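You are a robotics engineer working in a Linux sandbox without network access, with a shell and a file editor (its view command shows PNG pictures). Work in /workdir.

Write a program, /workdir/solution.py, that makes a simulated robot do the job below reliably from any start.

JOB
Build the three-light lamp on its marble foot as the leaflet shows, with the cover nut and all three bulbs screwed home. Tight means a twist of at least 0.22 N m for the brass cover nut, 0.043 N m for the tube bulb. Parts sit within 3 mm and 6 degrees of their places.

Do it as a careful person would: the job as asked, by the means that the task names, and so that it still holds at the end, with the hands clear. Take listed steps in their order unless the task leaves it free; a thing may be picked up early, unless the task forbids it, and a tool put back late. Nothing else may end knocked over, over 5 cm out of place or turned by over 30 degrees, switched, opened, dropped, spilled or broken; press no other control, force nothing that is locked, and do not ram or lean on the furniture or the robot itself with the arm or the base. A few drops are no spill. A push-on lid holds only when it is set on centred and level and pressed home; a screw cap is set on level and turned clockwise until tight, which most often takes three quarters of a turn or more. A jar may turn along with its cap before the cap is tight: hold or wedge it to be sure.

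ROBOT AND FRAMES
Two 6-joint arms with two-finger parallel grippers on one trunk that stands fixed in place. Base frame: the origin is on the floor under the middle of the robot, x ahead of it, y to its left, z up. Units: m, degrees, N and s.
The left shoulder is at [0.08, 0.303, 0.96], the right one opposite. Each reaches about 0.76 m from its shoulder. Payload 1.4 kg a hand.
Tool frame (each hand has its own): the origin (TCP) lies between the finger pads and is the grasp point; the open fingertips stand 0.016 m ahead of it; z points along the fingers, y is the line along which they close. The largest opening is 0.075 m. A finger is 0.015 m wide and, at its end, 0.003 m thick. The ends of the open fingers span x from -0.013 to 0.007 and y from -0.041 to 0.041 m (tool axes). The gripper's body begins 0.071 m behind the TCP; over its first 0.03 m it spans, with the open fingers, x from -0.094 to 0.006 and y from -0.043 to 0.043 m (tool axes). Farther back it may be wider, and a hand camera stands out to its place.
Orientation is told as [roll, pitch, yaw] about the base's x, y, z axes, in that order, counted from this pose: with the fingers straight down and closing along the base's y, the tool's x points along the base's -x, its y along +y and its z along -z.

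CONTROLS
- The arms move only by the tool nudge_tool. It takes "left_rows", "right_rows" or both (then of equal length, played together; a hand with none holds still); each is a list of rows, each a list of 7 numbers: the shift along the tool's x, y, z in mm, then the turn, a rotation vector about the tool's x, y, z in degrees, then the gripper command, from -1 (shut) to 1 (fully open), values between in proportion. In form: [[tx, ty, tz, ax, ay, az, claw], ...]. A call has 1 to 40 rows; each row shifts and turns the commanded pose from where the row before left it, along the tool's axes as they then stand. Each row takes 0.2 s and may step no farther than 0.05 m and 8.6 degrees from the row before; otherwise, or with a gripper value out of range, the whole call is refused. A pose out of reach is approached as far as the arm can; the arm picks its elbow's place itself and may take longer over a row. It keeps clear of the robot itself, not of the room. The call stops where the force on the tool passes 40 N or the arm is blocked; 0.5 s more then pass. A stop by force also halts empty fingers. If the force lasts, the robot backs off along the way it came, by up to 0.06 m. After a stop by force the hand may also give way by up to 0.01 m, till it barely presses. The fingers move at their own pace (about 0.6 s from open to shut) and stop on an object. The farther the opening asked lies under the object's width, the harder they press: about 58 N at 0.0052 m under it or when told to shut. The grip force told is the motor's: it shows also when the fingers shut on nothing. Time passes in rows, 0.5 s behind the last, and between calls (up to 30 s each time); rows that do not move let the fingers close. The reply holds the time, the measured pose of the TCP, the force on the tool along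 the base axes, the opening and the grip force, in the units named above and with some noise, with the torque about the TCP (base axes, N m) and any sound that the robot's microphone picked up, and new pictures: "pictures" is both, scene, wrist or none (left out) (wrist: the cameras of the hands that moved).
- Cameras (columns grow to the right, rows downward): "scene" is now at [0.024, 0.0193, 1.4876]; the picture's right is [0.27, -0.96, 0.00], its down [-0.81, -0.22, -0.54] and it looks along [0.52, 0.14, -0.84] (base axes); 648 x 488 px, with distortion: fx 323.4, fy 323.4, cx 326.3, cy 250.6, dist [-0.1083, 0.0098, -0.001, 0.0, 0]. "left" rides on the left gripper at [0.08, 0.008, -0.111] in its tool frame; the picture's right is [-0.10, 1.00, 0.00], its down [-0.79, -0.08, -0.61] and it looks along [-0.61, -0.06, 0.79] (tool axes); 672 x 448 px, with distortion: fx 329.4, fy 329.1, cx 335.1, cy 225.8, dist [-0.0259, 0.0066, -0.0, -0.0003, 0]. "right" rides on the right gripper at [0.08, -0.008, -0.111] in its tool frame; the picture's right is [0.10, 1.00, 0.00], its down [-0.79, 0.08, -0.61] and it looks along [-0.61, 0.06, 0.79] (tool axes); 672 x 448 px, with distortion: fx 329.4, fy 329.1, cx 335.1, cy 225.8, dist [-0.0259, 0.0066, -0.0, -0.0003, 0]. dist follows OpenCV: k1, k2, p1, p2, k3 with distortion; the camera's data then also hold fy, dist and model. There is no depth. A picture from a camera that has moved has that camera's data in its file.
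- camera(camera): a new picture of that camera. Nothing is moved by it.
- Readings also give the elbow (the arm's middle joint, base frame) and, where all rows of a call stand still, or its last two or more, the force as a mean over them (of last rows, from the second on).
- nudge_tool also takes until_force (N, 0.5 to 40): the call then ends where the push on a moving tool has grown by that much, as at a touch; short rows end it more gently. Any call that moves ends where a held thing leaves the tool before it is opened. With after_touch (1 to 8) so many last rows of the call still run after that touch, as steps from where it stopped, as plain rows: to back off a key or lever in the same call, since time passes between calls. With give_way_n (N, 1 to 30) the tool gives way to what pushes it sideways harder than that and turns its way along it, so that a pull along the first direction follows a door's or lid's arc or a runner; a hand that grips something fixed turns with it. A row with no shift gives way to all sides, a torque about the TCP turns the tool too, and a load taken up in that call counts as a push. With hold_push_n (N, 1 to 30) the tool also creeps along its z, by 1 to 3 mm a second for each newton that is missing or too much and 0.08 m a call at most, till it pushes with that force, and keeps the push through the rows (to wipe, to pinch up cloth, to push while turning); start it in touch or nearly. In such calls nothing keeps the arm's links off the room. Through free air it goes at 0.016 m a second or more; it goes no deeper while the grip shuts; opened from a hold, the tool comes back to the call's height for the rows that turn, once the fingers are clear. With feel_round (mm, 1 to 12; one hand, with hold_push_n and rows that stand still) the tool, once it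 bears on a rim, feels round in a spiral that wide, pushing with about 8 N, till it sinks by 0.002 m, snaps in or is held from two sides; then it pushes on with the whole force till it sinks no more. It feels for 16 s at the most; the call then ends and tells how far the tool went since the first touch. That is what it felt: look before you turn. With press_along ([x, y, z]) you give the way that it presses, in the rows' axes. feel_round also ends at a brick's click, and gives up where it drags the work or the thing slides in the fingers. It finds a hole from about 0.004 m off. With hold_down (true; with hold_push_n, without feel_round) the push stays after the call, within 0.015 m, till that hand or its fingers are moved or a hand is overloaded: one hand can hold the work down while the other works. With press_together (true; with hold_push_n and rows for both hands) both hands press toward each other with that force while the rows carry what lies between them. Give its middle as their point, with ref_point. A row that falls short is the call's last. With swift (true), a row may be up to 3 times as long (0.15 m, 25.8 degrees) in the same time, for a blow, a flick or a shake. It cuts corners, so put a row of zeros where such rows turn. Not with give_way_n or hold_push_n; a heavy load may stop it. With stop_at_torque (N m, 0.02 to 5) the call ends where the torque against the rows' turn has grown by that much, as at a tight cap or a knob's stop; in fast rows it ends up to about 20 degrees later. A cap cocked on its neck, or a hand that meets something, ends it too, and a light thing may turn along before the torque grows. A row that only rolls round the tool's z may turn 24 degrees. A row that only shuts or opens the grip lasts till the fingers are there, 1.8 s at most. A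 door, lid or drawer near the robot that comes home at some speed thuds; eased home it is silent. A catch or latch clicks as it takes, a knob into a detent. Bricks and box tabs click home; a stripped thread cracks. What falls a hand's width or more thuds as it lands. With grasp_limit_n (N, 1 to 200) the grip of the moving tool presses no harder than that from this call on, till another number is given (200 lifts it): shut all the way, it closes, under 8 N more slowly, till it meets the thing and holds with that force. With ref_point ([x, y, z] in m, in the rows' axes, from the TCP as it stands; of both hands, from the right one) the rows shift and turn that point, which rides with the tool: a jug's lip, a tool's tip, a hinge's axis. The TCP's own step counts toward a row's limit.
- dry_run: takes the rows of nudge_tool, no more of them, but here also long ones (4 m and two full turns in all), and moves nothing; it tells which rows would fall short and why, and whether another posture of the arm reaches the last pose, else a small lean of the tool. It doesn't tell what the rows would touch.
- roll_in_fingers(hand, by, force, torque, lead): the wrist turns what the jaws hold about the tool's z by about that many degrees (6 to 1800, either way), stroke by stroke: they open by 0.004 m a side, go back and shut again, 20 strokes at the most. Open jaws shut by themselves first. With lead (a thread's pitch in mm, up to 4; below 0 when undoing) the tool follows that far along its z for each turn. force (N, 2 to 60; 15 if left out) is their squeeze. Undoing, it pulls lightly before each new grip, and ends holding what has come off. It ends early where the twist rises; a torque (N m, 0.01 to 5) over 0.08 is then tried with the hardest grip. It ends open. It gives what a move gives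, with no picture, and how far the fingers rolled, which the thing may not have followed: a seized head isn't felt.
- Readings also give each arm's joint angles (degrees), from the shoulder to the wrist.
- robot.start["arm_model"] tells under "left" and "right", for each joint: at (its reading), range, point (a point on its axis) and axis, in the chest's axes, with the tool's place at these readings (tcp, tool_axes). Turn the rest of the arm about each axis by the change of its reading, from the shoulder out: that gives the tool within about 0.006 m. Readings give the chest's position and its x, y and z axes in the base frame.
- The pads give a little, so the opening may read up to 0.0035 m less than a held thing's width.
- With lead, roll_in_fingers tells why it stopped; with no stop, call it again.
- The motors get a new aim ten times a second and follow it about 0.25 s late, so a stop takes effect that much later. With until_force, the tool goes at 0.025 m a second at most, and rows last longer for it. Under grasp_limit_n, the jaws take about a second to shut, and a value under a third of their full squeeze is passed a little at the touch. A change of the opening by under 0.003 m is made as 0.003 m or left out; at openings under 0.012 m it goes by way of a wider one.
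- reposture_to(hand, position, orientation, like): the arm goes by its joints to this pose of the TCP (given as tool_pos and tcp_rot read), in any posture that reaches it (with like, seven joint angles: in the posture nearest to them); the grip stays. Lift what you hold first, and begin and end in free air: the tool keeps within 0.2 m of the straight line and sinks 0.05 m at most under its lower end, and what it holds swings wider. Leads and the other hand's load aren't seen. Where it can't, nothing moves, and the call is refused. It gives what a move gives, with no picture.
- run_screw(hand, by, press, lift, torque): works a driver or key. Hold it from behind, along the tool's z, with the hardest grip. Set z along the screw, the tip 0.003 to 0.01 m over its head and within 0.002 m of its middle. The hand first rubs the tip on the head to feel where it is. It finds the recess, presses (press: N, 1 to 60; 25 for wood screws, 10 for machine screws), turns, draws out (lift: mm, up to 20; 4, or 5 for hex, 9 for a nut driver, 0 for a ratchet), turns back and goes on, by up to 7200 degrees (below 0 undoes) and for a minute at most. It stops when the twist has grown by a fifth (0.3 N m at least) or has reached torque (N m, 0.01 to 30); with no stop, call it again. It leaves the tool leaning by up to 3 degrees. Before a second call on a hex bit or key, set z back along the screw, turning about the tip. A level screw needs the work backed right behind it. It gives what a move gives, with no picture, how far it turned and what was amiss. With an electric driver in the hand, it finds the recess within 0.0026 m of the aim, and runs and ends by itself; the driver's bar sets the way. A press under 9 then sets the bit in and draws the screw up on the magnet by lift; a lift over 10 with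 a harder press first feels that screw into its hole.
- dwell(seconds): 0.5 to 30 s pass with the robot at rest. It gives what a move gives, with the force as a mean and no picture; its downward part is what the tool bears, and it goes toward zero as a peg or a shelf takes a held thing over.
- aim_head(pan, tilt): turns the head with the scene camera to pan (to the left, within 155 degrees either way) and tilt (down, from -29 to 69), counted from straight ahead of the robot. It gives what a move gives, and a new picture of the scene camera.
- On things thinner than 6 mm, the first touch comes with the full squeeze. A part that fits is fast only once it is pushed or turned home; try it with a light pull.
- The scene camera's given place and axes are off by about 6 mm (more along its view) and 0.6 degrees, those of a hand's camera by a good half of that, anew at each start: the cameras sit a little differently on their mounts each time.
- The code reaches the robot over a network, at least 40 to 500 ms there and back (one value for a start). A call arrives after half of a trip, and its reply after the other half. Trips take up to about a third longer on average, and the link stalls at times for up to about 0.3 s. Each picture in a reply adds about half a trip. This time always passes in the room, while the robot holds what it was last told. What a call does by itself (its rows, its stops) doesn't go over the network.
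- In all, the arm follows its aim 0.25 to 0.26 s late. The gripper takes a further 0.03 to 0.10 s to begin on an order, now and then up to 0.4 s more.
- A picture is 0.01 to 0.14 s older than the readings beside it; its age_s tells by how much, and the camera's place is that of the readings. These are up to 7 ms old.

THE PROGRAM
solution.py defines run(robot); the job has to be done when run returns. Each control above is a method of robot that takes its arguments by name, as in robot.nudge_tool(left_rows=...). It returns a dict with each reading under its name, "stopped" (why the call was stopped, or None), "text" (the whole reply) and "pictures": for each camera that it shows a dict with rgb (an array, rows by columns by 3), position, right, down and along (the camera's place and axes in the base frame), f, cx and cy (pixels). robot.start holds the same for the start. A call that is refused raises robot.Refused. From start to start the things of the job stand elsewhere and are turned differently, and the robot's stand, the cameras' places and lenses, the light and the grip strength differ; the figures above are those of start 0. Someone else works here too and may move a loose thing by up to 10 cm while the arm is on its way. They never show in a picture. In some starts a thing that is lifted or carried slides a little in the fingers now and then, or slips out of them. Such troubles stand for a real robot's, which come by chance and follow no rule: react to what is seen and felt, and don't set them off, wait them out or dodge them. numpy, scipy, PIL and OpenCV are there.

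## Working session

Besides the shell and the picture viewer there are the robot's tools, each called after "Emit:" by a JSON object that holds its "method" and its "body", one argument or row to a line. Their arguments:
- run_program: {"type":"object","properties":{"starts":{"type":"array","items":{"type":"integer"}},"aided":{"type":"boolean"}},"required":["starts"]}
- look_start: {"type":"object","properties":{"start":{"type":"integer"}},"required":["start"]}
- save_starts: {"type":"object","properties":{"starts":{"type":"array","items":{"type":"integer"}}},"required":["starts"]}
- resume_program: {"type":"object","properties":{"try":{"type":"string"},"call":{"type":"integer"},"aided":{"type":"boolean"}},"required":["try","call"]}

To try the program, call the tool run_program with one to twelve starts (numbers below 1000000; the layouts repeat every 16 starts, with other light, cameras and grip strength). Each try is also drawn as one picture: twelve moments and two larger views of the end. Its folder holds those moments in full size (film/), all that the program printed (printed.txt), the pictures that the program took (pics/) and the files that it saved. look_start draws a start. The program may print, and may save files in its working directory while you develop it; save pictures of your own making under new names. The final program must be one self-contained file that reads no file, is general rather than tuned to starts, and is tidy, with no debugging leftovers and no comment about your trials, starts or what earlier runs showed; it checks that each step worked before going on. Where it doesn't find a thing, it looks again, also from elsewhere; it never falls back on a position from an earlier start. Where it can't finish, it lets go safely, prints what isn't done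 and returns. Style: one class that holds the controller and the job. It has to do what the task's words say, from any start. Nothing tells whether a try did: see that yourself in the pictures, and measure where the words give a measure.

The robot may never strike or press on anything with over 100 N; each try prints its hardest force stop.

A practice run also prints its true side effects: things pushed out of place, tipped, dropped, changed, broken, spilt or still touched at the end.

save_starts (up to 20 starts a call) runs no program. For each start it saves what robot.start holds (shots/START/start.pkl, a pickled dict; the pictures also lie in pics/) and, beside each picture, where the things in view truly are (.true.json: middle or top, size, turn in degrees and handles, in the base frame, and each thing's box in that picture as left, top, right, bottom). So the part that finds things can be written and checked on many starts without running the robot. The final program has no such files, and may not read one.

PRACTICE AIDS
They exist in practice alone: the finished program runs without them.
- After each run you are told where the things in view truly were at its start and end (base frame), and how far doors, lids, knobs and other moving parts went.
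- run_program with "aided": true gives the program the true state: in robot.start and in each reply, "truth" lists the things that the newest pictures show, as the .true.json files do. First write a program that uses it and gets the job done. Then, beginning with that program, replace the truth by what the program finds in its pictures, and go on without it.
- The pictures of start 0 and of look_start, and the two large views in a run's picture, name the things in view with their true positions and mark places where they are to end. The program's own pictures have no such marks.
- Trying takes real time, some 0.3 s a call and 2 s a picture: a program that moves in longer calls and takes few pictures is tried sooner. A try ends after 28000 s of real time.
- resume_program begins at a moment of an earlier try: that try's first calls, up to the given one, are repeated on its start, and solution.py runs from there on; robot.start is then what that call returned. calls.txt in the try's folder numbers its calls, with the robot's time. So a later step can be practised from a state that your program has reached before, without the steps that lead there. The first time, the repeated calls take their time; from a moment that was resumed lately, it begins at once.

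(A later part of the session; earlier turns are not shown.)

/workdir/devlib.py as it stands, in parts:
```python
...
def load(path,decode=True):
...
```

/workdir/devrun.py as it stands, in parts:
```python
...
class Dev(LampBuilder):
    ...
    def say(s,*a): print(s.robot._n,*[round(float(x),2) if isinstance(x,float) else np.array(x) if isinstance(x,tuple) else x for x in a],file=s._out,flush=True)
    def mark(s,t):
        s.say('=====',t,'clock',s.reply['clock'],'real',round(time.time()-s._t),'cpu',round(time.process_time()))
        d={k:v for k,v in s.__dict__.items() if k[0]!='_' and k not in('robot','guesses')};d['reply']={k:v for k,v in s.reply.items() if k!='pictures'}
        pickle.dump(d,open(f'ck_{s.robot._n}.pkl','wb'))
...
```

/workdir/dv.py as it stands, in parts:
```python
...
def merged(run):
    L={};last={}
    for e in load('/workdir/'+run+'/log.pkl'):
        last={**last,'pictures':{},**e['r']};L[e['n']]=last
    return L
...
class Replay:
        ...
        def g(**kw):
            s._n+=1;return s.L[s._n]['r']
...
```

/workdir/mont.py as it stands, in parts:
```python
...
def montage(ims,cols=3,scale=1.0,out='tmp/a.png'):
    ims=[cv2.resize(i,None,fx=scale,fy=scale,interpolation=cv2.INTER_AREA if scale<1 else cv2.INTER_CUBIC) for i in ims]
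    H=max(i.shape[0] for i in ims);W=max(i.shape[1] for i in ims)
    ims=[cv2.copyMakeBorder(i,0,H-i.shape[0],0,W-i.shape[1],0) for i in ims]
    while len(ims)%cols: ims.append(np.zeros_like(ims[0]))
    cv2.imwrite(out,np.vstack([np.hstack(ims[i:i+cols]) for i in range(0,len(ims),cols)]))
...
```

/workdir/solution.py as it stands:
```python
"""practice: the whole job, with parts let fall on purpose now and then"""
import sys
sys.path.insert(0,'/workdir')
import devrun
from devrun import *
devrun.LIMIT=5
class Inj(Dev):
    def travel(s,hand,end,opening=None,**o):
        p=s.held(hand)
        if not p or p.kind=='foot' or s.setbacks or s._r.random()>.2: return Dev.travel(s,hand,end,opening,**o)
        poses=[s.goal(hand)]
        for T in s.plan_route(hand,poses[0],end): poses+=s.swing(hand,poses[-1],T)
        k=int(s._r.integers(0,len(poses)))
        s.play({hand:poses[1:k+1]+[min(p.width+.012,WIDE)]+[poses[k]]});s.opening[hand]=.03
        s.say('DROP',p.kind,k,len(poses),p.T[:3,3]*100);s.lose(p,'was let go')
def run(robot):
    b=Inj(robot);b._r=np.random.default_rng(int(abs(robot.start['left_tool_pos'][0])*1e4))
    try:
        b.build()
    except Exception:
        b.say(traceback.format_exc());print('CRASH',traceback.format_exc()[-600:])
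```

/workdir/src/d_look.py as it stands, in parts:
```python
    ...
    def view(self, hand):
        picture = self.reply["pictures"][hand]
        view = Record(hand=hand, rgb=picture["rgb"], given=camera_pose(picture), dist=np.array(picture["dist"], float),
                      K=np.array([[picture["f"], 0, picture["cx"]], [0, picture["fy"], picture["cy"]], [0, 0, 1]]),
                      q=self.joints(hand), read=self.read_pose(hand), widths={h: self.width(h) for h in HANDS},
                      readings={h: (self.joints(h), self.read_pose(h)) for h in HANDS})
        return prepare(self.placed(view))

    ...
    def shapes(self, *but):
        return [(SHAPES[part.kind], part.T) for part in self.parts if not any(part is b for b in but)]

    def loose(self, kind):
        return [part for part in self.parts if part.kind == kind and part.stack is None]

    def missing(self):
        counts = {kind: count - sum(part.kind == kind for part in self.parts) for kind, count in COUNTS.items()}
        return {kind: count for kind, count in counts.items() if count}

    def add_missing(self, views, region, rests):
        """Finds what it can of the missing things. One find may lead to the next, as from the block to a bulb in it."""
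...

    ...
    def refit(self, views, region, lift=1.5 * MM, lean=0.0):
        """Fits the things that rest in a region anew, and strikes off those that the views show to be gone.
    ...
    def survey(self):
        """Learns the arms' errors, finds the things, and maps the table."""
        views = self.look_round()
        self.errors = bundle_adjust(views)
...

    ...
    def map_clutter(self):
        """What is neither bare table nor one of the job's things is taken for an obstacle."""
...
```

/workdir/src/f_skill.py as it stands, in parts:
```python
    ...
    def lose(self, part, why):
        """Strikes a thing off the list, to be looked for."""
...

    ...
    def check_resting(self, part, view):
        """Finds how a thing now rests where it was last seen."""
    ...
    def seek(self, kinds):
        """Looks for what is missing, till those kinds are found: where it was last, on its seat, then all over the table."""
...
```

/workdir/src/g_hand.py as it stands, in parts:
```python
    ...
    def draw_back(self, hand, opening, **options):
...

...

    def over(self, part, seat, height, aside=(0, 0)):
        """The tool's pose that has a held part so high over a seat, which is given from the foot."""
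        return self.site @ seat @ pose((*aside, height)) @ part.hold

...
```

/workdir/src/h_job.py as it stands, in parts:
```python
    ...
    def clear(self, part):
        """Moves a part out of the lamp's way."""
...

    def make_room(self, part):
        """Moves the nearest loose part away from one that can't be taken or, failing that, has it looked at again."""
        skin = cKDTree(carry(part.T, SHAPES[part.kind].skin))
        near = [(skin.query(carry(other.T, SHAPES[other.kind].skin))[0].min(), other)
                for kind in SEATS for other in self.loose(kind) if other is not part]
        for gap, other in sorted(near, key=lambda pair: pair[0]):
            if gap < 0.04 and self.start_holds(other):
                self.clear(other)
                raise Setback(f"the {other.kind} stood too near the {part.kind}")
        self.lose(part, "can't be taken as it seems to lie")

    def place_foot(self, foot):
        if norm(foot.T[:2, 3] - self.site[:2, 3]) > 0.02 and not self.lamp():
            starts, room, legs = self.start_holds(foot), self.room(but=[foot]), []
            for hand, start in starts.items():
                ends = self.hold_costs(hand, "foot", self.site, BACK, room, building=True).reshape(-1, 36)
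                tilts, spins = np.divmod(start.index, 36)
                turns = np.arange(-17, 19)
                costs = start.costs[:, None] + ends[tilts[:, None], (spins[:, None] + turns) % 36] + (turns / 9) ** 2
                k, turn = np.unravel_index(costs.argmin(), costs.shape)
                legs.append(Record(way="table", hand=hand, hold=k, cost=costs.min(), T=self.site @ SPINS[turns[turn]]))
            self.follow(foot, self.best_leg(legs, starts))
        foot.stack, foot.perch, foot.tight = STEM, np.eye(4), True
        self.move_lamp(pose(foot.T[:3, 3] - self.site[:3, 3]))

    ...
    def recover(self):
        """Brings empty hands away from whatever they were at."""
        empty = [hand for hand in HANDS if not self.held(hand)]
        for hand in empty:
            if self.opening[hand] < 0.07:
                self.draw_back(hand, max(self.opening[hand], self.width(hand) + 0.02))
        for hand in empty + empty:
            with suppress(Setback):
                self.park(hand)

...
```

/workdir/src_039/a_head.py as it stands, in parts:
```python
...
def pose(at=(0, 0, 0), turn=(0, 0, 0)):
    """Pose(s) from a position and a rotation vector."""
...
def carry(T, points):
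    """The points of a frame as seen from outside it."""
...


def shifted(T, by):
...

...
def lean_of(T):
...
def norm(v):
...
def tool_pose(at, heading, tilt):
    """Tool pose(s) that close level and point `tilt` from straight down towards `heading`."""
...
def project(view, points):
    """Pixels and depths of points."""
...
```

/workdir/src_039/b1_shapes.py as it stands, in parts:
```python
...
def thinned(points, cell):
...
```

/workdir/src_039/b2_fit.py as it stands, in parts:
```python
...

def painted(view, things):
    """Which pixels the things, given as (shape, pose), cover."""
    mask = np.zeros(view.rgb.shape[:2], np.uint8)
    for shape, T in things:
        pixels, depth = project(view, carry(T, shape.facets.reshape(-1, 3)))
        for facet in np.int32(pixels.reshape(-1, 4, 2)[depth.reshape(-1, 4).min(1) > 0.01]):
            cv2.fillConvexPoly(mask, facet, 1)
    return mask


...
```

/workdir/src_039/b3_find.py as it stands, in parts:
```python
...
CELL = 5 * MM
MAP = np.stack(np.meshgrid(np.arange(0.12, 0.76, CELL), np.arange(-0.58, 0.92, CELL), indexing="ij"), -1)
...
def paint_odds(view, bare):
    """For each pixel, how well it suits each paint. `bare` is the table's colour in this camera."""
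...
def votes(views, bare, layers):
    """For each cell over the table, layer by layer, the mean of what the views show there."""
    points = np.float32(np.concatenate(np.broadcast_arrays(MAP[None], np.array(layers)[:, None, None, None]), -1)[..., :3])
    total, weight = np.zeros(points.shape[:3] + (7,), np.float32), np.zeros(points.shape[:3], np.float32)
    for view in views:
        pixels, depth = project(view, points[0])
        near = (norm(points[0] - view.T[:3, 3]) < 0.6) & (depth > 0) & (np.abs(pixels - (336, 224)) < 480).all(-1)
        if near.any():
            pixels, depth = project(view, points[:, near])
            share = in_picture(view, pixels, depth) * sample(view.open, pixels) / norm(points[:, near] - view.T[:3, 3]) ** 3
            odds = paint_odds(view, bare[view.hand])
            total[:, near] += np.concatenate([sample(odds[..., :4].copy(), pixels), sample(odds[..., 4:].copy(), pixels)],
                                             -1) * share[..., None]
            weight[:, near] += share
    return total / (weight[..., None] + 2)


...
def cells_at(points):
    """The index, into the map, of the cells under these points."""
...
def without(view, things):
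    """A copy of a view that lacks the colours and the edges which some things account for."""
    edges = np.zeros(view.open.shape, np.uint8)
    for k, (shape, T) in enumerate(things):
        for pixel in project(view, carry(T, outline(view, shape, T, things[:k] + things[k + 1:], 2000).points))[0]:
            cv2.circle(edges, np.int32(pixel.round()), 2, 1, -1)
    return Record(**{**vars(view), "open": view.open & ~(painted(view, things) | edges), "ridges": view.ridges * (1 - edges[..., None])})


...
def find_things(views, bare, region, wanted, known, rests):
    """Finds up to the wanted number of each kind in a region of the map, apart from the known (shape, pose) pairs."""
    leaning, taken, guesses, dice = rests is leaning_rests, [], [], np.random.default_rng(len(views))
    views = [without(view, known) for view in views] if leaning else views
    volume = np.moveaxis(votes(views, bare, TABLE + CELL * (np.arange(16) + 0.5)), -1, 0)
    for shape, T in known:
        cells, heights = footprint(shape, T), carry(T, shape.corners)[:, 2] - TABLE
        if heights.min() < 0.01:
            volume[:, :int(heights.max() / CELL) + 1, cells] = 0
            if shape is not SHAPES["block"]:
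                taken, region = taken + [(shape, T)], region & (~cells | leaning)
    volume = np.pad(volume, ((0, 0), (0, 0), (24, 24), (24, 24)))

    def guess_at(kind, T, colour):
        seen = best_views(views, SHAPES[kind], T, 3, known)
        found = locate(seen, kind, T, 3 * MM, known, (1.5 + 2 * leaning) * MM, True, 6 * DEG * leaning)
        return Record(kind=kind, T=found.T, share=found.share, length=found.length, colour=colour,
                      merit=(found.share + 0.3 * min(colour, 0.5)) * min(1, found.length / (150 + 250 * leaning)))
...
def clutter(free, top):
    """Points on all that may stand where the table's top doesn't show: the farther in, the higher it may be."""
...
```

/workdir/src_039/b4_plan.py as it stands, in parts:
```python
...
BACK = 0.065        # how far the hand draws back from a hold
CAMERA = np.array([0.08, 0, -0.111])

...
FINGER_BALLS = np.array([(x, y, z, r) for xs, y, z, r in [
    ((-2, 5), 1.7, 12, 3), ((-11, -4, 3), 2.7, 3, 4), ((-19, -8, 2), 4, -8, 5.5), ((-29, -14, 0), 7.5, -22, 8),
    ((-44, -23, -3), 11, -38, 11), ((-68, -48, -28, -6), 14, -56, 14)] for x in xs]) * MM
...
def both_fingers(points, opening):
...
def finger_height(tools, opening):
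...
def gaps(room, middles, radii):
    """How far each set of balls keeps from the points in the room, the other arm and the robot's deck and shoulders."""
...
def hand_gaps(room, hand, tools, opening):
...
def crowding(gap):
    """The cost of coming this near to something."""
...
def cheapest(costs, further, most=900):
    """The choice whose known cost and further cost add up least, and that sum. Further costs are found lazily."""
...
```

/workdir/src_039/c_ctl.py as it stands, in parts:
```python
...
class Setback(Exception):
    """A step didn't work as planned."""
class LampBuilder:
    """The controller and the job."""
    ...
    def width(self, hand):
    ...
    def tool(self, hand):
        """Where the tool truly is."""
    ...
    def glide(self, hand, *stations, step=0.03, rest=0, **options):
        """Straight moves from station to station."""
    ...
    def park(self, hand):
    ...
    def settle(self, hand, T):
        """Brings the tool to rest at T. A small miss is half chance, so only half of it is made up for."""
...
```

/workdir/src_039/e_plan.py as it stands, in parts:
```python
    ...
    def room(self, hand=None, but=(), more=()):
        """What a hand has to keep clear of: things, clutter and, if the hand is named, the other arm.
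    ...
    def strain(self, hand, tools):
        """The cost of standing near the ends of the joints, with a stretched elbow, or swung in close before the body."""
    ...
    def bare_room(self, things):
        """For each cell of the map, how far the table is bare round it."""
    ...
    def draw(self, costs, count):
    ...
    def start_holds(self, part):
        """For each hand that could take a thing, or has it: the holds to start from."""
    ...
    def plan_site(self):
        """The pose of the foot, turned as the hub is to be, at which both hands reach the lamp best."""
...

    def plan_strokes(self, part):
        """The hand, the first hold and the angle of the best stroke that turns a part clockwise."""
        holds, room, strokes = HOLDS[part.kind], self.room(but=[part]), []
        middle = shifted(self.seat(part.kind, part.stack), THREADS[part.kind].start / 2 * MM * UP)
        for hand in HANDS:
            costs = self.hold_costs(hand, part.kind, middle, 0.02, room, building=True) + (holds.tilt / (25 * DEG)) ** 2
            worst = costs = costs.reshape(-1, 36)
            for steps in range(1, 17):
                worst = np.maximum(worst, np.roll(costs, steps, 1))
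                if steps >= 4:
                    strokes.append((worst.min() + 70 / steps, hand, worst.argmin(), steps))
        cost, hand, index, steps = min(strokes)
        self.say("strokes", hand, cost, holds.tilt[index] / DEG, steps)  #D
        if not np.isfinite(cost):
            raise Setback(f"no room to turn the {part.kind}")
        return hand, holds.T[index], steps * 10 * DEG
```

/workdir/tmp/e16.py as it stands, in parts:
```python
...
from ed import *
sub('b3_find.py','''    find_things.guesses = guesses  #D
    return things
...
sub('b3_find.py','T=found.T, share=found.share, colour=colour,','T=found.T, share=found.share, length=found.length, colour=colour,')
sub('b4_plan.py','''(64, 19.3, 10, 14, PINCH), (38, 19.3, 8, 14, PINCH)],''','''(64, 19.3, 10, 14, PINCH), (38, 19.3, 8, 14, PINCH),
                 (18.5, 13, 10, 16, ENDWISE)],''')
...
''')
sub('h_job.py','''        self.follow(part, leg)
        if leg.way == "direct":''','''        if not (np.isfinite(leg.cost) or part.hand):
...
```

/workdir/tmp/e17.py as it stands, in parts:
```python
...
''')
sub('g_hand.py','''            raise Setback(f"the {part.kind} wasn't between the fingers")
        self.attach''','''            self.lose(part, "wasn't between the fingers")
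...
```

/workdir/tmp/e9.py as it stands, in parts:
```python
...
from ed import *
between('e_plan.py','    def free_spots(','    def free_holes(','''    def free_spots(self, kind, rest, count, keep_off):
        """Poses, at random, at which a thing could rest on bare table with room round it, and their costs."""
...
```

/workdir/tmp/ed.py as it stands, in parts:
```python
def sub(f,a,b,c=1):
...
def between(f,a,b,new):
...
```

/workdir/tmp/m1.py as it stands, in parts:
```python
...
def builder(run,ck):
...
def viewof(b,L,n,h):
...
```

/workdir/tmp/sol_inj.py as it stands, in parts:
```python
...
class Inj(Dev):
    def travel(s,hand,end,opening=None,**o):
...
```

View /workdir/tmp/a.png

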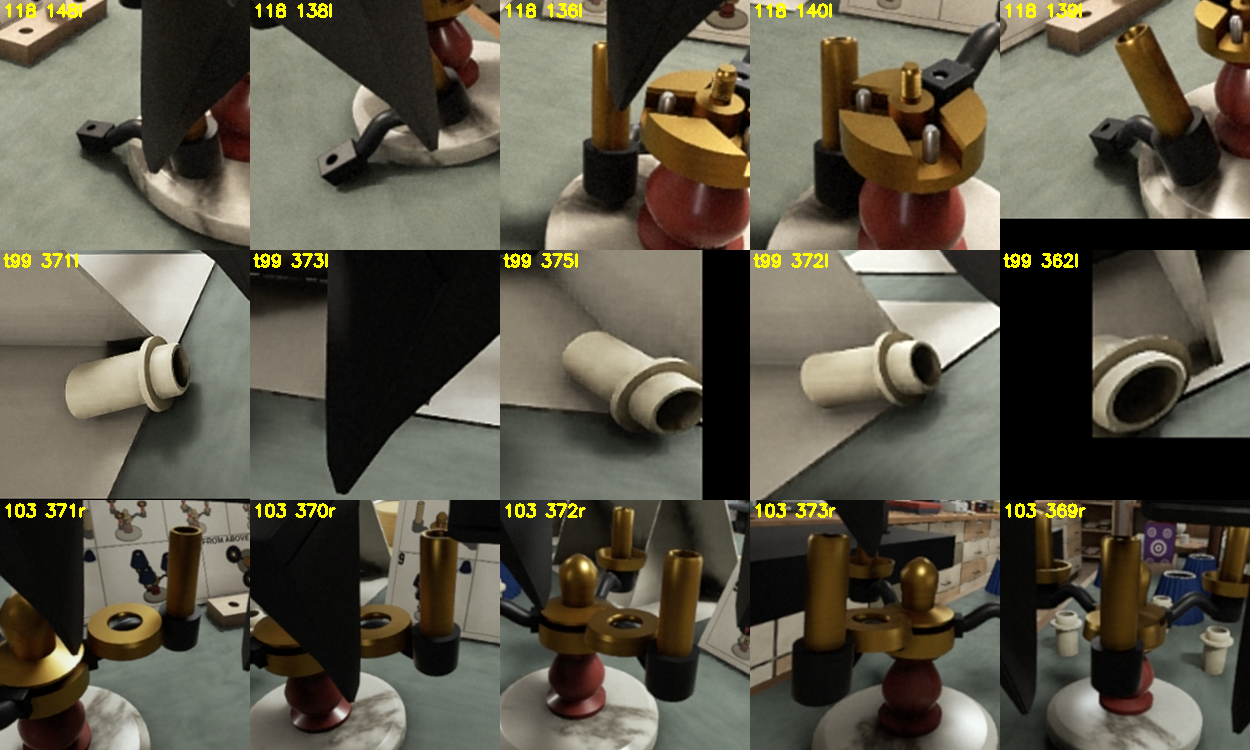

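```bash
cd /workdir && cp -r src src_040 && cat > tmp/e1.py <<'EOF'
import sys;sys.path.insert(0,'/workdir/tmp')
from ed import *
sub('b2_fit.py','''def painted(view, things):
    """Which pixels the things, given as (shape, pose), cover."""
    mask = np.zeros(view.rgb.shape[:2], np.uint8)
    for shape, T in things:
        pixels, depth = project(view, carry(T, shape.facets.reshape(-1, 3)))
''','''def painted(view, things, paints=range(STEEL + 1)):
    """Which pixels the things, given as (shape, pose), cover with these paints."""
    mask = np.zeros(view.rgb.shape[:2], np.uint8)
    for shape, T in things:
        pixels, depth = project(view, carry(T, shape.facets[np.isin(shape.paints, paints)].reshape(-1, 3)))
''')
sub('b3_find.py','''            odds = paint_odds(view, bare[view.hand])
''','''            odds = paint_odds(view, bare[view.hand]) * getattr(view, "unexplained", 1)
''')
sub('b3_find.py','''    return Record(**{**vars(view), "open": view.open & ~(painted(view, things) | edges), "ridges": view.ridges * (1 - edges[..., None])})
''','''    colours = np.dstack([painted(view, things, [paint]) | edges for paint in range(STEEL)])
    return Record(**{**vars(view), "unexplained": 1 - colours, "ridges": view.ridges * (1 - edges[..., None])})
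''')
sub('b3_find.py','''            volume[:, :int(heights.max() / CELL) + 1, cells] = 0
''','''            volume[:, :int(heights.max() / CELL) + 1, cells] *= leaning
''')
between('h_job.py','        for hand in empty:\n            if self.opening','        for hand in empty + empty','''        for hand in empty:
            here, back = hand_gaps(self.room(), hand, self.tool(hand) @ pose([(0, 0, 0), (0, 0, -BACK)]), self.width(hand))
            if self.opening[hand] < 0.07 or here < min(back, 0.015):
                self.draw_back(hand, self.opening[hand] or min(self.width(hand) + 0.02, WIDE))
''')
EOF
python tmp/e1.py && cat > tmp/k4.py <<'EOF'
"""finder on a logged seek: run ck end npics"""
import sys;sys.path.insert(0,'/workdir');sys.path.insert(0,'/workdir/tmp')
from m1 import *
LampBuilder.say=lambda s,*a:None;LampBuilder.show=lambda s,*a:None
run,ck,end=sys.argv[1],int(sys.argv[2]),int(sys.argv[3]);ims=[]
L=merged('runs/'+run);b=builder(run,ck)
V=[viewof(b,L,n,c) for n in range(ck+1,end+1) for c in L[n]['pictures']];dist=norm(MAP-b.traces[0][:2]);t=time.time()
b.refit(V,dist<.13);print('missing',b.missing());n0=len(b.parts)
for rests in (all_rests,leaning_rests):
    if b.missing():
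        b.add_missing(V,b.region&(dist<.22),rests)
        print('   ',rests.__name__,[(p.kind,round(lean_of(p.T)/DEG)) for p in b.parts[n0:]],round(time.time()-t),'s',[(g.kind,round(g.merit,2),round(g.share,2),round(g.colour,2),round(lean_of(g.T)/DEG)) for g in sorted(find_things.guesses,key=lambda g:-g.merit)[:2]],flush=True)
new=b.parts[n0:];b.refit(V,dist<.13,lean=6*DEG);b.map_clutter()
for p in new:
    print('    holds',p.kind,p.T[:3,3],round(lean_of(p.T)/DEG),any(p is q for q in b.parts),{h:round(float(s.costs.min()),1) for h,s in b.start_holds(p).items()})
    for v in V[:3]: ims.append(draw(v,[(SHAPES[p.kind],p.T)],250,f'{p.kind}',b.shapes(p)))
if ims: montage(ims,6)
EOF
python tmp/k4.py 040_start118 135 138; python - <<'EOF'
import pickle
c=pickle.load(open('/workdir/tmp/cases038.pkl','rb'));print(len(c),[(x[0][-2:],x[3]) for x in c])
EOF
```

```text
missing {'arm': 1, 'sleeve': 1}
    all_rests [('sleeve', 0)] 9 s [('arm', np.float32(0.15), 0.09, np.float32(0.18), 0), ('arm', np.float32(0.14), 0.09, np.float32(0.17), 96)]
    leaning_rests [('sleeve', 0), ('arm', 21)] 32 s [('arm', np.float32(0.63), 0.51, np.float32(0.4), 21), ('arm', np.float32(0.63), 0.51, np.float32(0.41), 21)]
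    holds sleeve [0.34 0.15 0.74] 0 True {'left': 0.3, 'right': 0.5}
    holds arm [0.38 0.02 0.77] 21 True {'left': 0.7, 'right': 0.5}
23 [('t0', 'cup'), ('12', 'shade'), ('12', 'sleeve'), ('12', 'bulb'), ('12', 'shade'), ('15', 'shade'), ('15', 'shade'), ('t2', 'sleeve'), ('t2', 'arm'), ('t2', 'sleeve'), ('t3', 'bulb'), ('t3', 'arm'), ('t5', 'hub'), ('t5', 'bulb'), ('t5', 'arm'), ('t6', 'shade'), ('t6', 'sleeve'), ('t6', 'arm'), ('t9', 'arm'), ('t9', 'column'), ('t9', 'arm'), ('t9', 'arm'), ('t9', 'shade')]
```

```bash
cd /workdir && (python tmp/k2.py ka 0,1,2,3,4,5,6,7,8,9,10,11,12,13,14,15,16,17,18,19,20,21,22 > tmp/k2.out 2>&1 &) ; ./lg 040_start100 690 730 | grep -v "refit\|seated" | head -30; ./lg 040_start101 385 420 | grep -v "refit\|seated" | head -40; grep -n "SETBACK\|DROP" runs/040_start107/dev.txt | head -30
```

```text
690 ===== mount shade 1 clock 1691.4 real 2830 cpu 146
691   !! ['heard: thud']
691 DROP shade 15 17 [27.6  4.7 98.5]
691 SETBACK the shade was let go
694 ===== shade 1 clock 1701.9 real 2843 cpu 146
699 lamp [-0.7 -0.2  1.6] -0.1 0.66 1
699 found [('shade', 0.68, 92)] {}
699 ===== shade 1 clock 1731.1 real 2889 cpu 167
699 SETBACK the shade can't be taken as it seems to lie
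700 ===== shade 1 clock 1750.2 real 2902 cpu 167
703 found [('shade', 0.67, 106)] {}
703 ===== shade 1 clock 1764.6 real 2917 cpu 170
703 SETBACK the shade can't be taken as it seems to lie
704 ===== shade 1 clock 1770.3 real 2921 cpu 170
707 found [('shade', 0.45, 106)] {}
707 ===== shade 1 clock 1785.4 real 2937 cpu 173
707 SETBACK the shade can't be taken as it seems to lie
708 ===== shade 1 clock 1791.0 real 2942 cpu 173
711 found [('shade', 0.67, 106)] {}
711 ===== shade 1 clock 1806.8 real 2958 cpu 175
711 SETBACK the shade can't be taken as it seems to lie
712 ===== end clock 1813.0 real 2963 cpu 176
386 ===== cup 2 clock 1194.3 real 1724 cpu 177
386 leg cup direct right 0.01
386 ===== mount cup 2 clock 1194.3 real 1724 cpu 177
387   !! ['heard: thud, thud']
387 DROP cup 13 27 [33.1  5.2 99.1]
387 SETBACK the cup was let go
390 ===== cup 2 clock 1205.6 real 1736 cpu 178
393 found [('cup', 0.72, 0)] {}
393 ===== cup 2 clock 1229.1 real 1768 cpu 190
393 SETBACK the cup can't be taken as it seems to lie
394 ===== cup 2 clock 1235.6 real 1774 cpu 191
397 found [('cup', 0.78, 0)] {}
397 ===== cup 2 clock 1250.0 real 1790 cpu 194
397 SETBACK the cup can't be taken as it seems to lie
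398 ===== cup 2 clock 1256.8 real 1797 cpu 195
401 found [('cup', 0.65, 0)] {}
401 ===== cup 2 clock 1270.5 real 1811 cpu 197
401 leg cup direct left 10.21
402 rests cup [-0.9  1.   1.5]
406 rests cup [-0.2  0.1  0. ]
407 SETBACK the fingers met something beside the cup
407 ===== cup 2 clock 1290.4 real 1848 cpu 207
407 leg cup direct right 7.25
407 SETBACK no free way for the left hand
407 ===== end clock 1290.4 real 1865 cpu 223
254:122 DROP arm 19 20 [ 38.5 -24.4  78.2]
255:122 SETBACK the arm was let go
659:304 DROP cup 1 10 [44.1  9.9 81.9]
660:304 SETBACK the cup was let go
956:450 DROP bulb 4 10 [41.7 10.5 96.6]
957:450 SETBACK the bulb was let go
986:470 SETBACK the bulb isn't where it was
1176:571 DROP bulb 11 18 [37.  23.  89.4]
1177:571 SETBACK the bulb was let go
1190:578 SETBACK the bulb isn't where it was
1270:608 SETBACK the fingers met something beside the bulb
1410:680 SETBACK the bulb can't be taken as it seems to lie
1422:686 SETBACK the bulb can't be taken as it seems to lie
1433:690 SETBACK the bulb can't be taken as it seems to lie
1637:804 DROP shade 13 20 [ 51.5   6.5 100.2]
1638:804 SETBACK the shade was let go
```

```bash
cd /workdir && cat > tmp/e2.py <<'EOF'
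import sys;sys.path.insert(0,'/workdir/tmp')
from ed import *
sub('e_plan.py','''    def plan_strokes(self, part):''','''    def plan_push(self, hand, part, count=20000):
        """The best stroke of the nearly shut fingers that pushes a thing away from what it lies against."""
        dice, room, skin = self.dice, self.room(but=[part]), carry(part.T, SHAPES[part.kind].skin)
        middle, bearing = carry(part.T, SHAPES[part.kind].centre), dice.uniform(-np.pi, np.pi, count)
        way, aside = np.c_[np.cos(bearing), np.sin(bearing), 0 * bearing], dice.uniform(-np.pi, np.pi, count)
        tips = middle - way * dice.uniform(0.01, 0.07, (count, 1)) - np.outer(dice.uniform(-5, 12, count) * MM, UP)
        tools = tool_pose(tips, bearing + aside, dice.uniform(0, 75, count) * DEG) @ pose((0, 0, -0.011))
        ends = shifted(tools, PUSH * way)
        cost = np.sin(aside) ** 2 + (np.maximum(0.05 - self.bare_room(self.shapes(part))[cells_at(middle + PUSH * way)], 0) / 0.02) ** 2
        cost[finger_height(tools, NARROW) < 2.5 * MM] = np.inf
        for T in (tools, ends):
            k = np.isfinite(cost)
            cost[k] += np.maximum(self.strain(hand, T[k]), self.strain(hand, T[k] @ pose((0, 0, -BACK))))
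        own, skin = Record(tree=cKDTree(skin), balls=[], slack=0), thinned(skin, 0.01)
        squeeze = min(room.tree.query(skin)[0].min(), 6 * MM) - 2.5 * MM

        def further(k):
            coming = [tools[k] @ pose((0, 0, -share * BACK)) for share in (0, 0.15, 0.4, 1)]
            going = [shifted(tools[k], share * PUSH * way[k]) for share in (0.3, 0.6, 1)] + [ends[k] @ pose((0, 0, -BACK))]
            behind = np.min([hand_gaps(own, hand, T, NARROW) for T in coming], 0)
            meets = gaps(own, carry(going[0], both_fingers(FINGER_BALLS[:5, :3], NARROW)), 3.5 * MM) < 0
            passes = np.min([gaps(room, skin + share * PUSH * way[k, None], room.slack) for share in (0.15, 0.3, 0.5, 0.8)], 0) > squeeze
            return np.where(meets & passes & (behind > 3 * MM),
                            crowding(np.min([hand_gaps(room, hand, T, NARROW) for T in coming + going], 0)), np.inf)

        k, total = cheapest(cost, further, 4000)
        return Record(hand=hand, cost=total, **{} if k is None else dict(start=tools[k], end=ends[k]))

    def plan_strokes(self, part):''')
sub('b4_plan.py','''CAMERA = np''','''PUSH, NARROW = 0.07, 0.014      # the length of a push, and the opening for it
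CAMERA = np''')
EOF
python tmp/e2.py && cat > tmp/k5.py <<'EOF'
import sys;sys.path.insert(0,'/workdir');sys.path.insert(0,'/workdir/tmp')
from m1 import *
LampBuilder.say=lambda s,*a:None;LampBuilder.show=lambda s,*a:None
import matplotlib;matplotlib.use('Agg');import matplotlib.pyplot as plt
fig,ax=plt.subplots(1,4,figsize=(16,5))
for a,(run,ck,kind) in zip(ax,(('040_start100',699,'shade'),('040_start100',711,'shade'),('040_start101',393,'cup'),('040_start107',680,'bulb'))):
    b=builder(run,ck);b.setbacks=1;p=b.loose(kind)[-1];print(run,p.T[:3,3],{h:s.costs.min() for h,s in b.start_holds(p).items()})
    for sh,T in b.shapes(p): a.plot(*carry(T,sh.skin)[:,1::-1].T,'k.',ms=1)
    a.plot(*b.clutter[:,1::-1].T,'y.',ms=1);a.plot(*carry(p.T,SHAPES[kind].skin)[:,1::-1].T,'b.',ms=2)
    for h in HANDS:
        t=time.time();r=b.plan_push(h,p);print('  ',h,r.cost,round(time.time()-t,1))
        if np.isfinite(r.cost):
            print('     ',r.start[:3,3],r.end[:3,3],r.start[:3,2]);s,e=carry(r.start,.012*UP),carry(r.end,.012*UP);k=carry(r.start,-.07*UP)
            a.plot([k[1],s[1],e[1]],[k[0],s[0],e[0]],'r-o' if h=='left' else 'g-o')
    a.set_aspect(1);a.set_xlim(p.T[1,3]+.2,p.T[1,3]-.2);a.set_ylim(p.T[0,3]-.22,p.T[0,3]+.22)
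plt.tight_layout();plt.savefig('tmp/b.png',dpi=80)
EOF
python tmp/k5.py
```

```text
Traceback (most recent call last):
  File "/workdir/tmp/k5.py", line 4, in <module>
    import matplotlib;matplotlib.use('Agg');import matplotlib.pyplot as plt
    ^^^^^^^^^^^^^^^^^
ModuleNotFoundError: No module named 'matplotlib'
```

```bash
cd /workdir && cat > tmp/k5.py <<'EOF'
import sys;sys.path.insert(0,'/workdir');sys.path.insert(0,'/workdir/tmp')
from m1 import *
LampBuilder.say=lambda s,*a:None;LampBuilder.show=lambda s,*a:None
ims=[]
for run,ck,kind in (('040_start100',699,'shade'),('040_start100',711,'shade'),('040_start101',393,'cup'),('040_start107',680,'bulb')):
    b=builder(run,ck);b.setbacks=1;p=b.loose(kind)[-1];print(run,p.T[:3,3],{h:s.costs.min() for h,s in b.start_holds(p).items()})
    im=np.full((320,320,3),255,np.uint8);px=lambda P:np.int32(160-800*(np.atleast_2d(P)[:,1::-1]-p.T[1::-1,3]))
    def dots(P,c):
        for q in px(P): cv2.circle(im,tuple(map(int,q)),1,c,-1)
    dots(b.clutter,(0,200,200))
    for sh,T in b.shapes(p): dots(carry(T,sh.skin),(90,90,90))
    dots(carry(p.T,SHAPES[kind].skin),(255,0,0))
    for h in HANDS:
        t=time.time();r=b.plan_push(h,p);print('  ',h,r.cost,round(time.time()-t,1))
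        if np.isfinite(r.cost):
            print('     ',r.start[:3,3],r.end[:3,3],r.start[:3,2]);s,e=carry(r.start,.012*UP),carry(r.end,.012*UP);k=carry(r.start,-.07*UP)
            cv2.polylines(im,[px(np.array([k,s,e]))],False,(0,0,255) if h=='left' else (0,160,0),2)
    ims.append(im)
cv2.imwrite('tmp/b.png',np.hstack(ims))
EOF
python tmp/k5.py
```

```text
040_start100 [ 0.52 -0.03  0.79] {}
   left inf 46.4
   right 0.963639130763803 25.2
      [ 0.46 -0.08  0.8 ] [ 0.49 -0.02  0.8 ] [-0.12  0.6  -0.79]
040_start100 [ 0.54 -0.04  0.78] {}
   left 4.9033991993199635 42.8
      [0.52 0.04 0.78] [ 0.51 -0.03  0.78] [-0.08 -0.56 -0.83]
   right 0.02738314985540691 2.0
      [ 0.5  -0.1   0.79] [ 0.51 -0.03  0.79] [ 0.15  0.47 -0.87]
040_start101 [0.25 0.05 0.74] {}
   left inf 0.8
   right inf 0.8
040_start107 [ 0.43 -0.02  0.75] {}
   left inf 6.0
   right inf 9.1
```

```bash
cd /workdir && cat tmp/k2.out | cut -c1-200 | head -90
```

```text
0 038_start0 cup missing {'cup': 1}
    all_rests [] 2 s [('cup', np.float32(0.33), 0.26, np.float32(0.21), 180), ('cup', np.float32(0.29), 0.25, np.float32(0.12), 0)]
    leaning_rests [('cup', 30)] 23 s [('cup', np.float32(0.79), 0.65, np.float32(0.45), 30), ('cup', np.float32(0.79), 0.65, np.float32(0.47), 30)]
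    holds cup 30 True {'left': 1.4}
      plan direct inf 0 0
1 038_start12 shade missing {'shade': 1}
    all_rests [] 3 s [('shade', 0.5, 0.35, np.float32(0.5), 0), ('shade', np.float32(0.3), 0.16, np.float32(0.47), 106)]
    leaning_rests [('shade', 6)] 42 s [('shade', np.float32(0.71), 0.57, np.float32(0.45), 6), ('shade', np.float32(0.7), 0.57, np.float32(0.45), 7)]
    holds shade 6 True {'left': 0.0, 'right': 2.3}
2 038_start12 sleeve missing {'sleeve': 1}
    all_rests [] 4 s [('sleeve', np.float32(0.25), 0.17, np.float32(0.26), 82), ('sleeve', np.float32(0.22), 0.12, np.float32(0.33), 82)]
    leaning_rests [('sleeve', 55)] 32 s [('sleeve', np.float32(0.57), 0.48, np.float32(0.28), 55), ('sleeve', np.float32(0.54), 0.46, np.float32(0.28), 54)]
    holds sleeve 55 True {'left': 0.2}
      plan direct 0.19127130065562065 0 0
3 038_start12 bulb missing {'bulb': 1}
    all_rests [] 2 s [('bulb', 0.46, 0.31, np.float32(0.5), 90), ('bulb', 0.44, 0.29, np.float32(0.52), 90)]
    leaning_rests [] 46 s [('bulb', np.float32(0.36), 0.26, np.float32(0.32), 60), ('bulb', np.float32(0.34), 0.25, np.float32(0.32), 58)]
4 038_start12 shade missing {'shade': 1}
    all_rests [('shade', 180)] 4 s [('shade', np.float32(0.68), 0.57, np.float32(0.38), 180), ('shade', np.float32(0.46), 0.35, np.float32(0.37), 106)]
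    holds shade 180 True {}
      plan - inf 0 0
5 038_start15 shade missing {'cup': 1, 'shade': 1}
    all_rests [('shade', 0)] 6 s [('cup', np.float32(0.27), 0.25, np.float32(0.06), 0), ('cup', np.float32(0.18), 0.16, np.float32(0.07), 0)]
```

View /workdir/tmp/b.png

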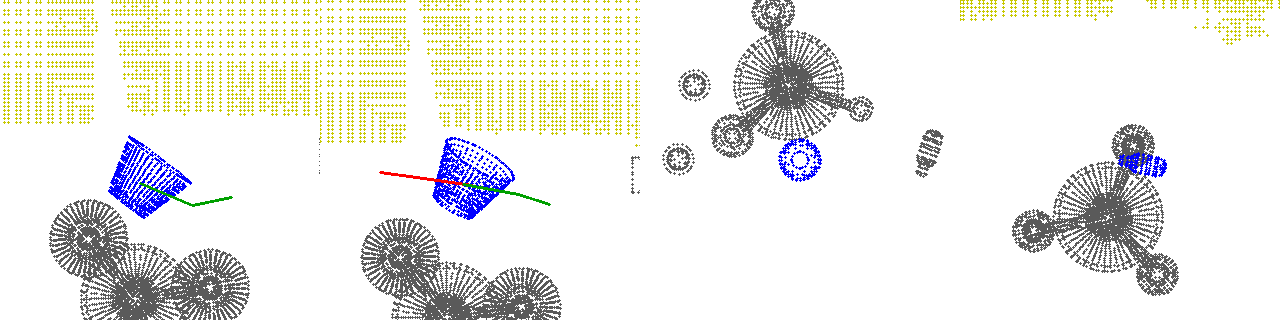

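```bash
cd /workdir && cat > tmp/k6.py <<'EOF'
import sys;sys.path.insert(0,'/workdir');sys.path.insert(0,'/workdir/tmp')
from m1 import *
import inspect
src=''.join(open('src/e_plan.py').read().split('    def plan_push')[1].split('    def plan_strokes')[0])
src='def pp'+src.replace('            return np.where(meets','            LOG.append(np.c_[meets,passes,behind>3*MM,np.min([hand_gaps(room, hand, T, NARROW) for T in coming + going], 0)>1.5*MM])\n            return np.where(meets')
exec(src)
for run,ck,kind in (('040_start101',393,'cup'),('040_start107',680,'bulb')):
    b=builder(run,ck);b.setbacks=1;p=b.loose(kind)[-1]
    for h in HANDS:
        LOG=[];pp(b,h,p);A=np.vstack(LOG);print(run,h,len(A),A.sum(0),A[:,:3].all(1).sum(),A[:,[0,2,3]].all(1).sum())
EOF
python tmp/k6.py
```

```text
040_start101 left 325 [105 325  77   0] 33 0
040_start101 right 312 [ 98 312  64   0] 22 0
040_start107 left 2624 [1768 2624 1025    0] 482 0
040_start107 right 4000 [2754 4000 1790    0] 889 0
```

```bash
cd /workdir && cat > tmp/e3.py <<'EOF'
import sys;sys.path.insert(0,'/workdir/tmp')
from ed import *
between('e_plan.py','    def plan_push(','    def plan_strokes(','''    def plan_push(self, hand, part, count=20000):
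        """The best stroke of the nearly shut fingers that pushes a thing towards open table, or tips it if it is on its head."""
        dice, room, skin = self.dice, self.room(but=[part]), carry(part.T, SHAPES[part.kind].skin)
        middle, ways = carry(part.T, SHAPES[part.kind].centre), SPINS[:, :3, 0]
        passing = np.array([gaps(room, thinned(skin, 0.01) + share * PUSH * ways[:, None], 0) for share in (0, 0.15, 0.3, 0.5, 0.8)])
        costs = (np.maximum(0.08 - self.bare_room(self.shapes(part))[cells_at(middle + PUSH * ways)], 0) / 0.03) ** 2
        costs[passing.min(0) < np.minimum(passing[0], room.slack + 6 * MM) - 2.5 * MM] = np.inf
        if part.T[2, 2] < -0.9:
            middle[2] = skin[:, 2].max() - 5 * MM
        pick, aside = dice.integers(len(ways), size=count), dice.uniform(-np.pi, np.pi, count)
        tips = middle - ways[pick] * dice.uniform(0.01, 0.07, (count, 1)) - np.outer(dice.uniform(-5, 12, count) * MM, UP)
        starts = tool_pose(tips, pick * 10 * DEG + aside, dice.uniform(0, 75, count) * DEG) @ pose((0, 0, -0.011))
        ends, own = shifted(starts, PUSH * ways[pick]), Record(tree=cKDTree(skin), balls=[], slack=0)
        cost = np.where(finger_height(starts, NARROW) > 2.5 * MM, costs[pick] + np.sin(aside) ** 2, np.inf)
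        for tools in (starts, ends):
            k = np.isfinite(cost)
            cost[k] += np.maximum(self.strain(hand, tools[k]), self.strain(hand, tools[k] @ pose((0, 0, -BACK))))

        def further(k):
            coming = [starts[k] @ pose((0, 0, -share * BACK)) for share in (0, 0.15, 0.4, 1)]
            going = [starts[k] + share * (ends - starts)[k] for share in (0.3, 0.6, 1)] + [ends[k] @ pose((0, 0, -BACK))]
            behind = np.min([hand_gaps(own, hand, tools, NARROW) for tools in coming], 0) > 3 * MM
            meets = gaps(own, carry(going[0], both_fingers(FINGER_BALLS[:5, :3], NARROW)), 3.5 * MM) < 0
            return crowding(behind * meets * np.min([hand_gaps(room, hand, tools, NARROW) for tools in coming + going], 0))

        k, total = cheapest(cost, further, 2000)
        return Record(hand=hand, cost=total, **{} if k is None else dict(start=starts[k], end=ends[k]))

''')
between('h_job.py','    def make_room(','    def place_foot(','''    def make_room(self, part):
        """Moves the nearest loose part away from one that can't be taken, or has that looked at again and pushed free."""
        skin = cKDTree(carry(part.T, SHAPES[part.kind].skin))
        near = [(skin.query(carry(other.T, SHAPES[other.kind].skin))[0].min(), other)
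                for kind in SEATS for other in self.loose(kind) if other is not part]
        for gap, other in sorted(near, key=lambda pair: pair[0]):
            if gap < 0.04 and self.start_holds(other):
                self.clear(other)
                raise Setback(f"the {other.kind} stood too near the {part.kind}")
        if self.setbacks > 1:
            self.push_away(part)
        self.lose(part, "can't be taken as it seemed to lie")

''')
sub('g_hand.py','''    def over(self, part, seat, height''','''    def push_away(self, part):
        push = min((self.plan_push(hand, part) for hand in HANDS), key=lambda push: push.cost)
        self.say("push", push.hand, push.cost)  #D
        if push.cost < 10:
            self.park(OTHER[push.hand])
            self.travel(push.hand, push.start @ pose((0, 0, -BACK)), NARROW, pictures="wrist")
            self.check_resting(part, self.view(push.hand))
            self.settle(push.hand, push.start @ pose((0, 0, -0.025)))
            self.glide(push.hand, push.start, push.end, step=0.008)
            part.T = shifted(part.T, (push.end - push.start)[:3, 3])

    def over(self, part, seat, height''')
EOF
python tmp/e3.py; python tmp/k5.py; cut -c1-150 tmp/k2.out | grep -v "all_rests \[\]" | tail -n +18
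```

```text
040_start100 [ 0.52 -0.03  0.79] {}
   left inf 7.4
   right 1.4545261312623365 4.1
      [ 0.47 -0.08  0.8 ] [ 0.49 -0.02  0.8 ] [ 0.03  0.87 -0.49]
040_start100 [ 0.54 -0.04  0.78] {}
   left 2.754129448374512 4.7
      [0.52 0.03 0.78] [ 0.51 -0.03  0.78] [-0.1  -0.62 -0.78]
   right 0.2664737008675284 1.4
      [0.53 0.03 0.79] [ 0.51 -0.03  0.79] [ 0.28  0.52 -0.81]
040_start101 [0.25 0.05 0.74] {}
   left inf 0.6
   right inf 0.9
040_start107 [ 0.43 -0.02  0.75] {}
   left inf 3.4
   right inf 4.2
5 038_start15 shade missing {'cup': 1, 'shade': 1}
    all_rests [('shade', 0)] 6 s [('cup', np.float32(0.27), 0.25, np.float32(0.06), 0), ('cup', np.float32(0.18), 0.16, np.float32(0.07), 0)]
    leaning_rests [('shade', 0)] 17 s [('cup', np.float64(0.41), 0.4, np.float32(0.07), 90), ('cup', np.float64(0.41), 0.4, np.float32(0.07), 90)]
    holds shade 6 True {'left': 0.0, 'right': 1.3}
6 038_start15 shade missing {'cup': 1, 'shade': 1}
    leaning_rests [('cup', 123), ('shade', 138)] 79 s [('shade', np.float32(0.63), 0.52, np.float32(0.39), 138), ('shade', np.float32(0.62), 0.51, np.
    holds cup 123 True {}
      plan - inf 0 0
    holds shade 138 True {}
      plan - inf 0 0
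7 038_start2 sleeve missing {'sleeve': 1}
    leaning_rests [] 11 s [('sleeve', np.float32(0.46), 0.38, np.float32(0.28), 161), ('sleeve', np.float32(0.45), 0.36, np.float32(0.28), 130)]
8 038_start2 arm missing {'arm': 1, 'bulb': 1}
    all_rests [('bulb', 90), ('arm', 96)] 4 s [('bulb', 0.96, 0.81, np.float32(0.81), 90), ('arm', np.float32(0.62), 0.5, np.float32(0.4), 96)]
    holds bulb 90 True {'left': 2.0, 'right': 0.0}
    holds arm 96 True {}
      plan - inf 0 0
9 038_start2 sleeve missing {'sleeve': 1}
```

```bash
cd /workdir && cat > tmp/sol_push.py <<'EOF'
import sys
sys.path.insert(0,'/workdir')
from devrun import *
def run(robot):
    b=Dev(robot)
    try:
        b.survey();b.site=b.plan_site()
        for kind in ('shade','bulb','cup'):
            try:
                p=min(b.loose(kind),key=lambda p:norm(p.T[:2,3]-(.35,.1)));b.mark('push '+kind);at=p.T[:3,3].copy()
                b.push_away(p);b.say('expected',(p.T[:3,3]-at)/MM,b.reply['left_force'],b.reply['right_force'])
                b.lose(p,'pushed')
            except Setback as e:
                b.say('SETBACK',e);b.recover()
            try:
                b.seek({kind});q=b.parts[-1];print('RESULT',kind,q.kind,(q.T[:3,3]-at)/MM,lean_of(q.T)/DEG)
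            except Setback as e: print('RESULT',e)
    except Exception:
        b.say(traceback.format_exc());print('CRASH',traceback.format_exc()[-600:])
EOF
cp tmp/sol_push.py solution.py; sleep 400; cut -c1-150 tmp/k2.out | grep -v "all_rests \[\]" | tail -n +35
```

```text
9 038_start2 sleeve missing {'sleeve': 1}
    leaning_rests [] 30 s [('sleeve', np.float32(0.5), 0.42, np.float32(0.25), 17), ('sleeve', np.float32(0.49), 0.42, np.float32(0.25), 16)]
10 038_start3 bulb missing {'bulb': 1}
    leaning_rests [] 32 s [('bulb', np.float32(0.47), 0.36, np.float32(0.35), 113), ('bulb', np.float64(0.46), 0.36, np.float32(0.35), 113)]
11 038_start3 arm missing {'arm': 1}
    leaning_rests [] 21 s [('arm', np.float64(0.44), 0.46, np.float32(0.27), 145), ('arm', np.float64(0.44), 0.4, np.float32(0.27), 144)]
12 038_start5 hub missing {'column': 1, 'hub': 1}
    all_rests [('column', 0)] 11 s [('hub', np.float32(0.47), 0.36, np.float32(0.37), 180), ('hub', np.float32(0.29), 0.22, np.float32(0.25), 180)]
    leaning_rests [('column', 0), ('hub', 17)] 69 s [('hub', np.float32(0.72), 0.61, np.float32(0.38), 17), ('hub', np.float32(0.72), 0.61, np.float32
    holds column 0 True {'left': 0.5, 'right': 0.0}
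    holds hub 17 True {'right': 0.1}
13 038_start5 bulb missing {'bulb': 1}
    leaning_rests [] 39 s [('bulb', np.float64(0.42), 0.36, np.float32(0.3), 91), ('bulb', np.float64(0.42), 0.36, np.float32(0.3), 90)]
14 038_start5 arm missing {'arm': 1}
    leaning_rests [('arm', 4)] 30 s [('arm', 0.67, 0.52, np.float32(0.54), 4), ('arm', 0.66, 0.51, np.float32(0.54), 4)]
    holds arm 4 True {'left': 0.0, 'right': 0.0}
15 038_start6 shade missing {'cup': 1, 'shade': 1}
    leaning_rests [('shade', 10), ('cup', 1)] 51 s [('cup', np.float32(0.7), 0.6, np.float32(0.36), 1), ('cup', np.float32(0.69), 0.58, np.float32(0.3
    holds shade 10 True {'left': 0.0}
    holds cup 1 True {'left': 0.6}
16 038_start6 sleeve missing {'sleeve': 1}
    leaning_rests [] 16 s [('sleeve', np.float32(0.53), 0.42, np.float32(0.35), 131), ('sleeve', np.float32(0.48), 0.37, np.float32(0.35), 131)]
17 038_start6 arm missing {'arm': 1, 'sleeve': 1}
    all_rests [('sleeve', 0), ('arm', 96)] 5 s [('sleeve', np.float32(0.86), 0.73, np.float32(0.42), 0), ('arm', 0.64, 0.49, np.float32(0.54), 96)]
    holds sleeve 0 True {'left': 1.2, 'right': 0.0}
    holds arm 96 True {'right': 2.1}
      plan table 15.956272543349566 2 0
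18 038_start9 arm missing {'arm': 1}
    leaning_rests [] 27 s [('arm', np.float32(0.43), 0.39, np.float32(0.13), 121), ('arm', np.float32(0.43), 0.39, np.float32(0.13), 124)]
19 038_start9 column missing {'column': 1, 'sleeve': 1}
    all_rests [('column', 94)] 5 s [('sleeve', np.float32(0.41), 0.36, np.float32(0.19), 0), ('sleeve', np.float32(0.24), 0.18, np.float32(0.21), 0)]
    leaning_rests [('column', 94)] 17 s [('sleeve', np.float32(0.4), 0.34, np.float32(0.22), 84), ('sleeve', np.float32(0.4), 0.33, np.float32(0.22), 
    holds column 94 True {'left': 0.1, 'right': 0.1}
      plan air 5.728676875616013 1 40
20 038_start9 arm missing {'arm': 1, 'cup': 1, 'bulb': 1}
    all_rests [('bulb', 90)] 9 s [('arm', np.float32(0.51), 0.38, np.float32(0.42), 96), ('arm', np.float32(0.32), 0.25, np.float32(0.22), 96)]
    leaning_rests [('bulb', 90), ('arm', 86)] 65 s [('cup', np.float32(0.54), 0.51, np.float32(0.11), 2), ('cup', np.float32(0.54), 0.5, np.float32(0.
    holds bulb 90 True {'left': 0.5, 'right': 2.2}
    holds arm 86 True {'left': 0.2, 'right': 0.2}
      plan air 7.878498797801624 4 21
21 038_start9 arm missing {'arm': 1}
    all_rests [('arm', 96)] 4 s [('arm', np.float32(0.64), 0.5, np.float32(0.47), 96), ('arm', np.float32(0.52), 0.38, np.float32(0.46), 96)]
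    holds arm 96 True {'left': 3.7, 'right': 3.2}
      plan air 7.406261813747433 4 32
22 038_start9 shade missing {'shade': 1}
```

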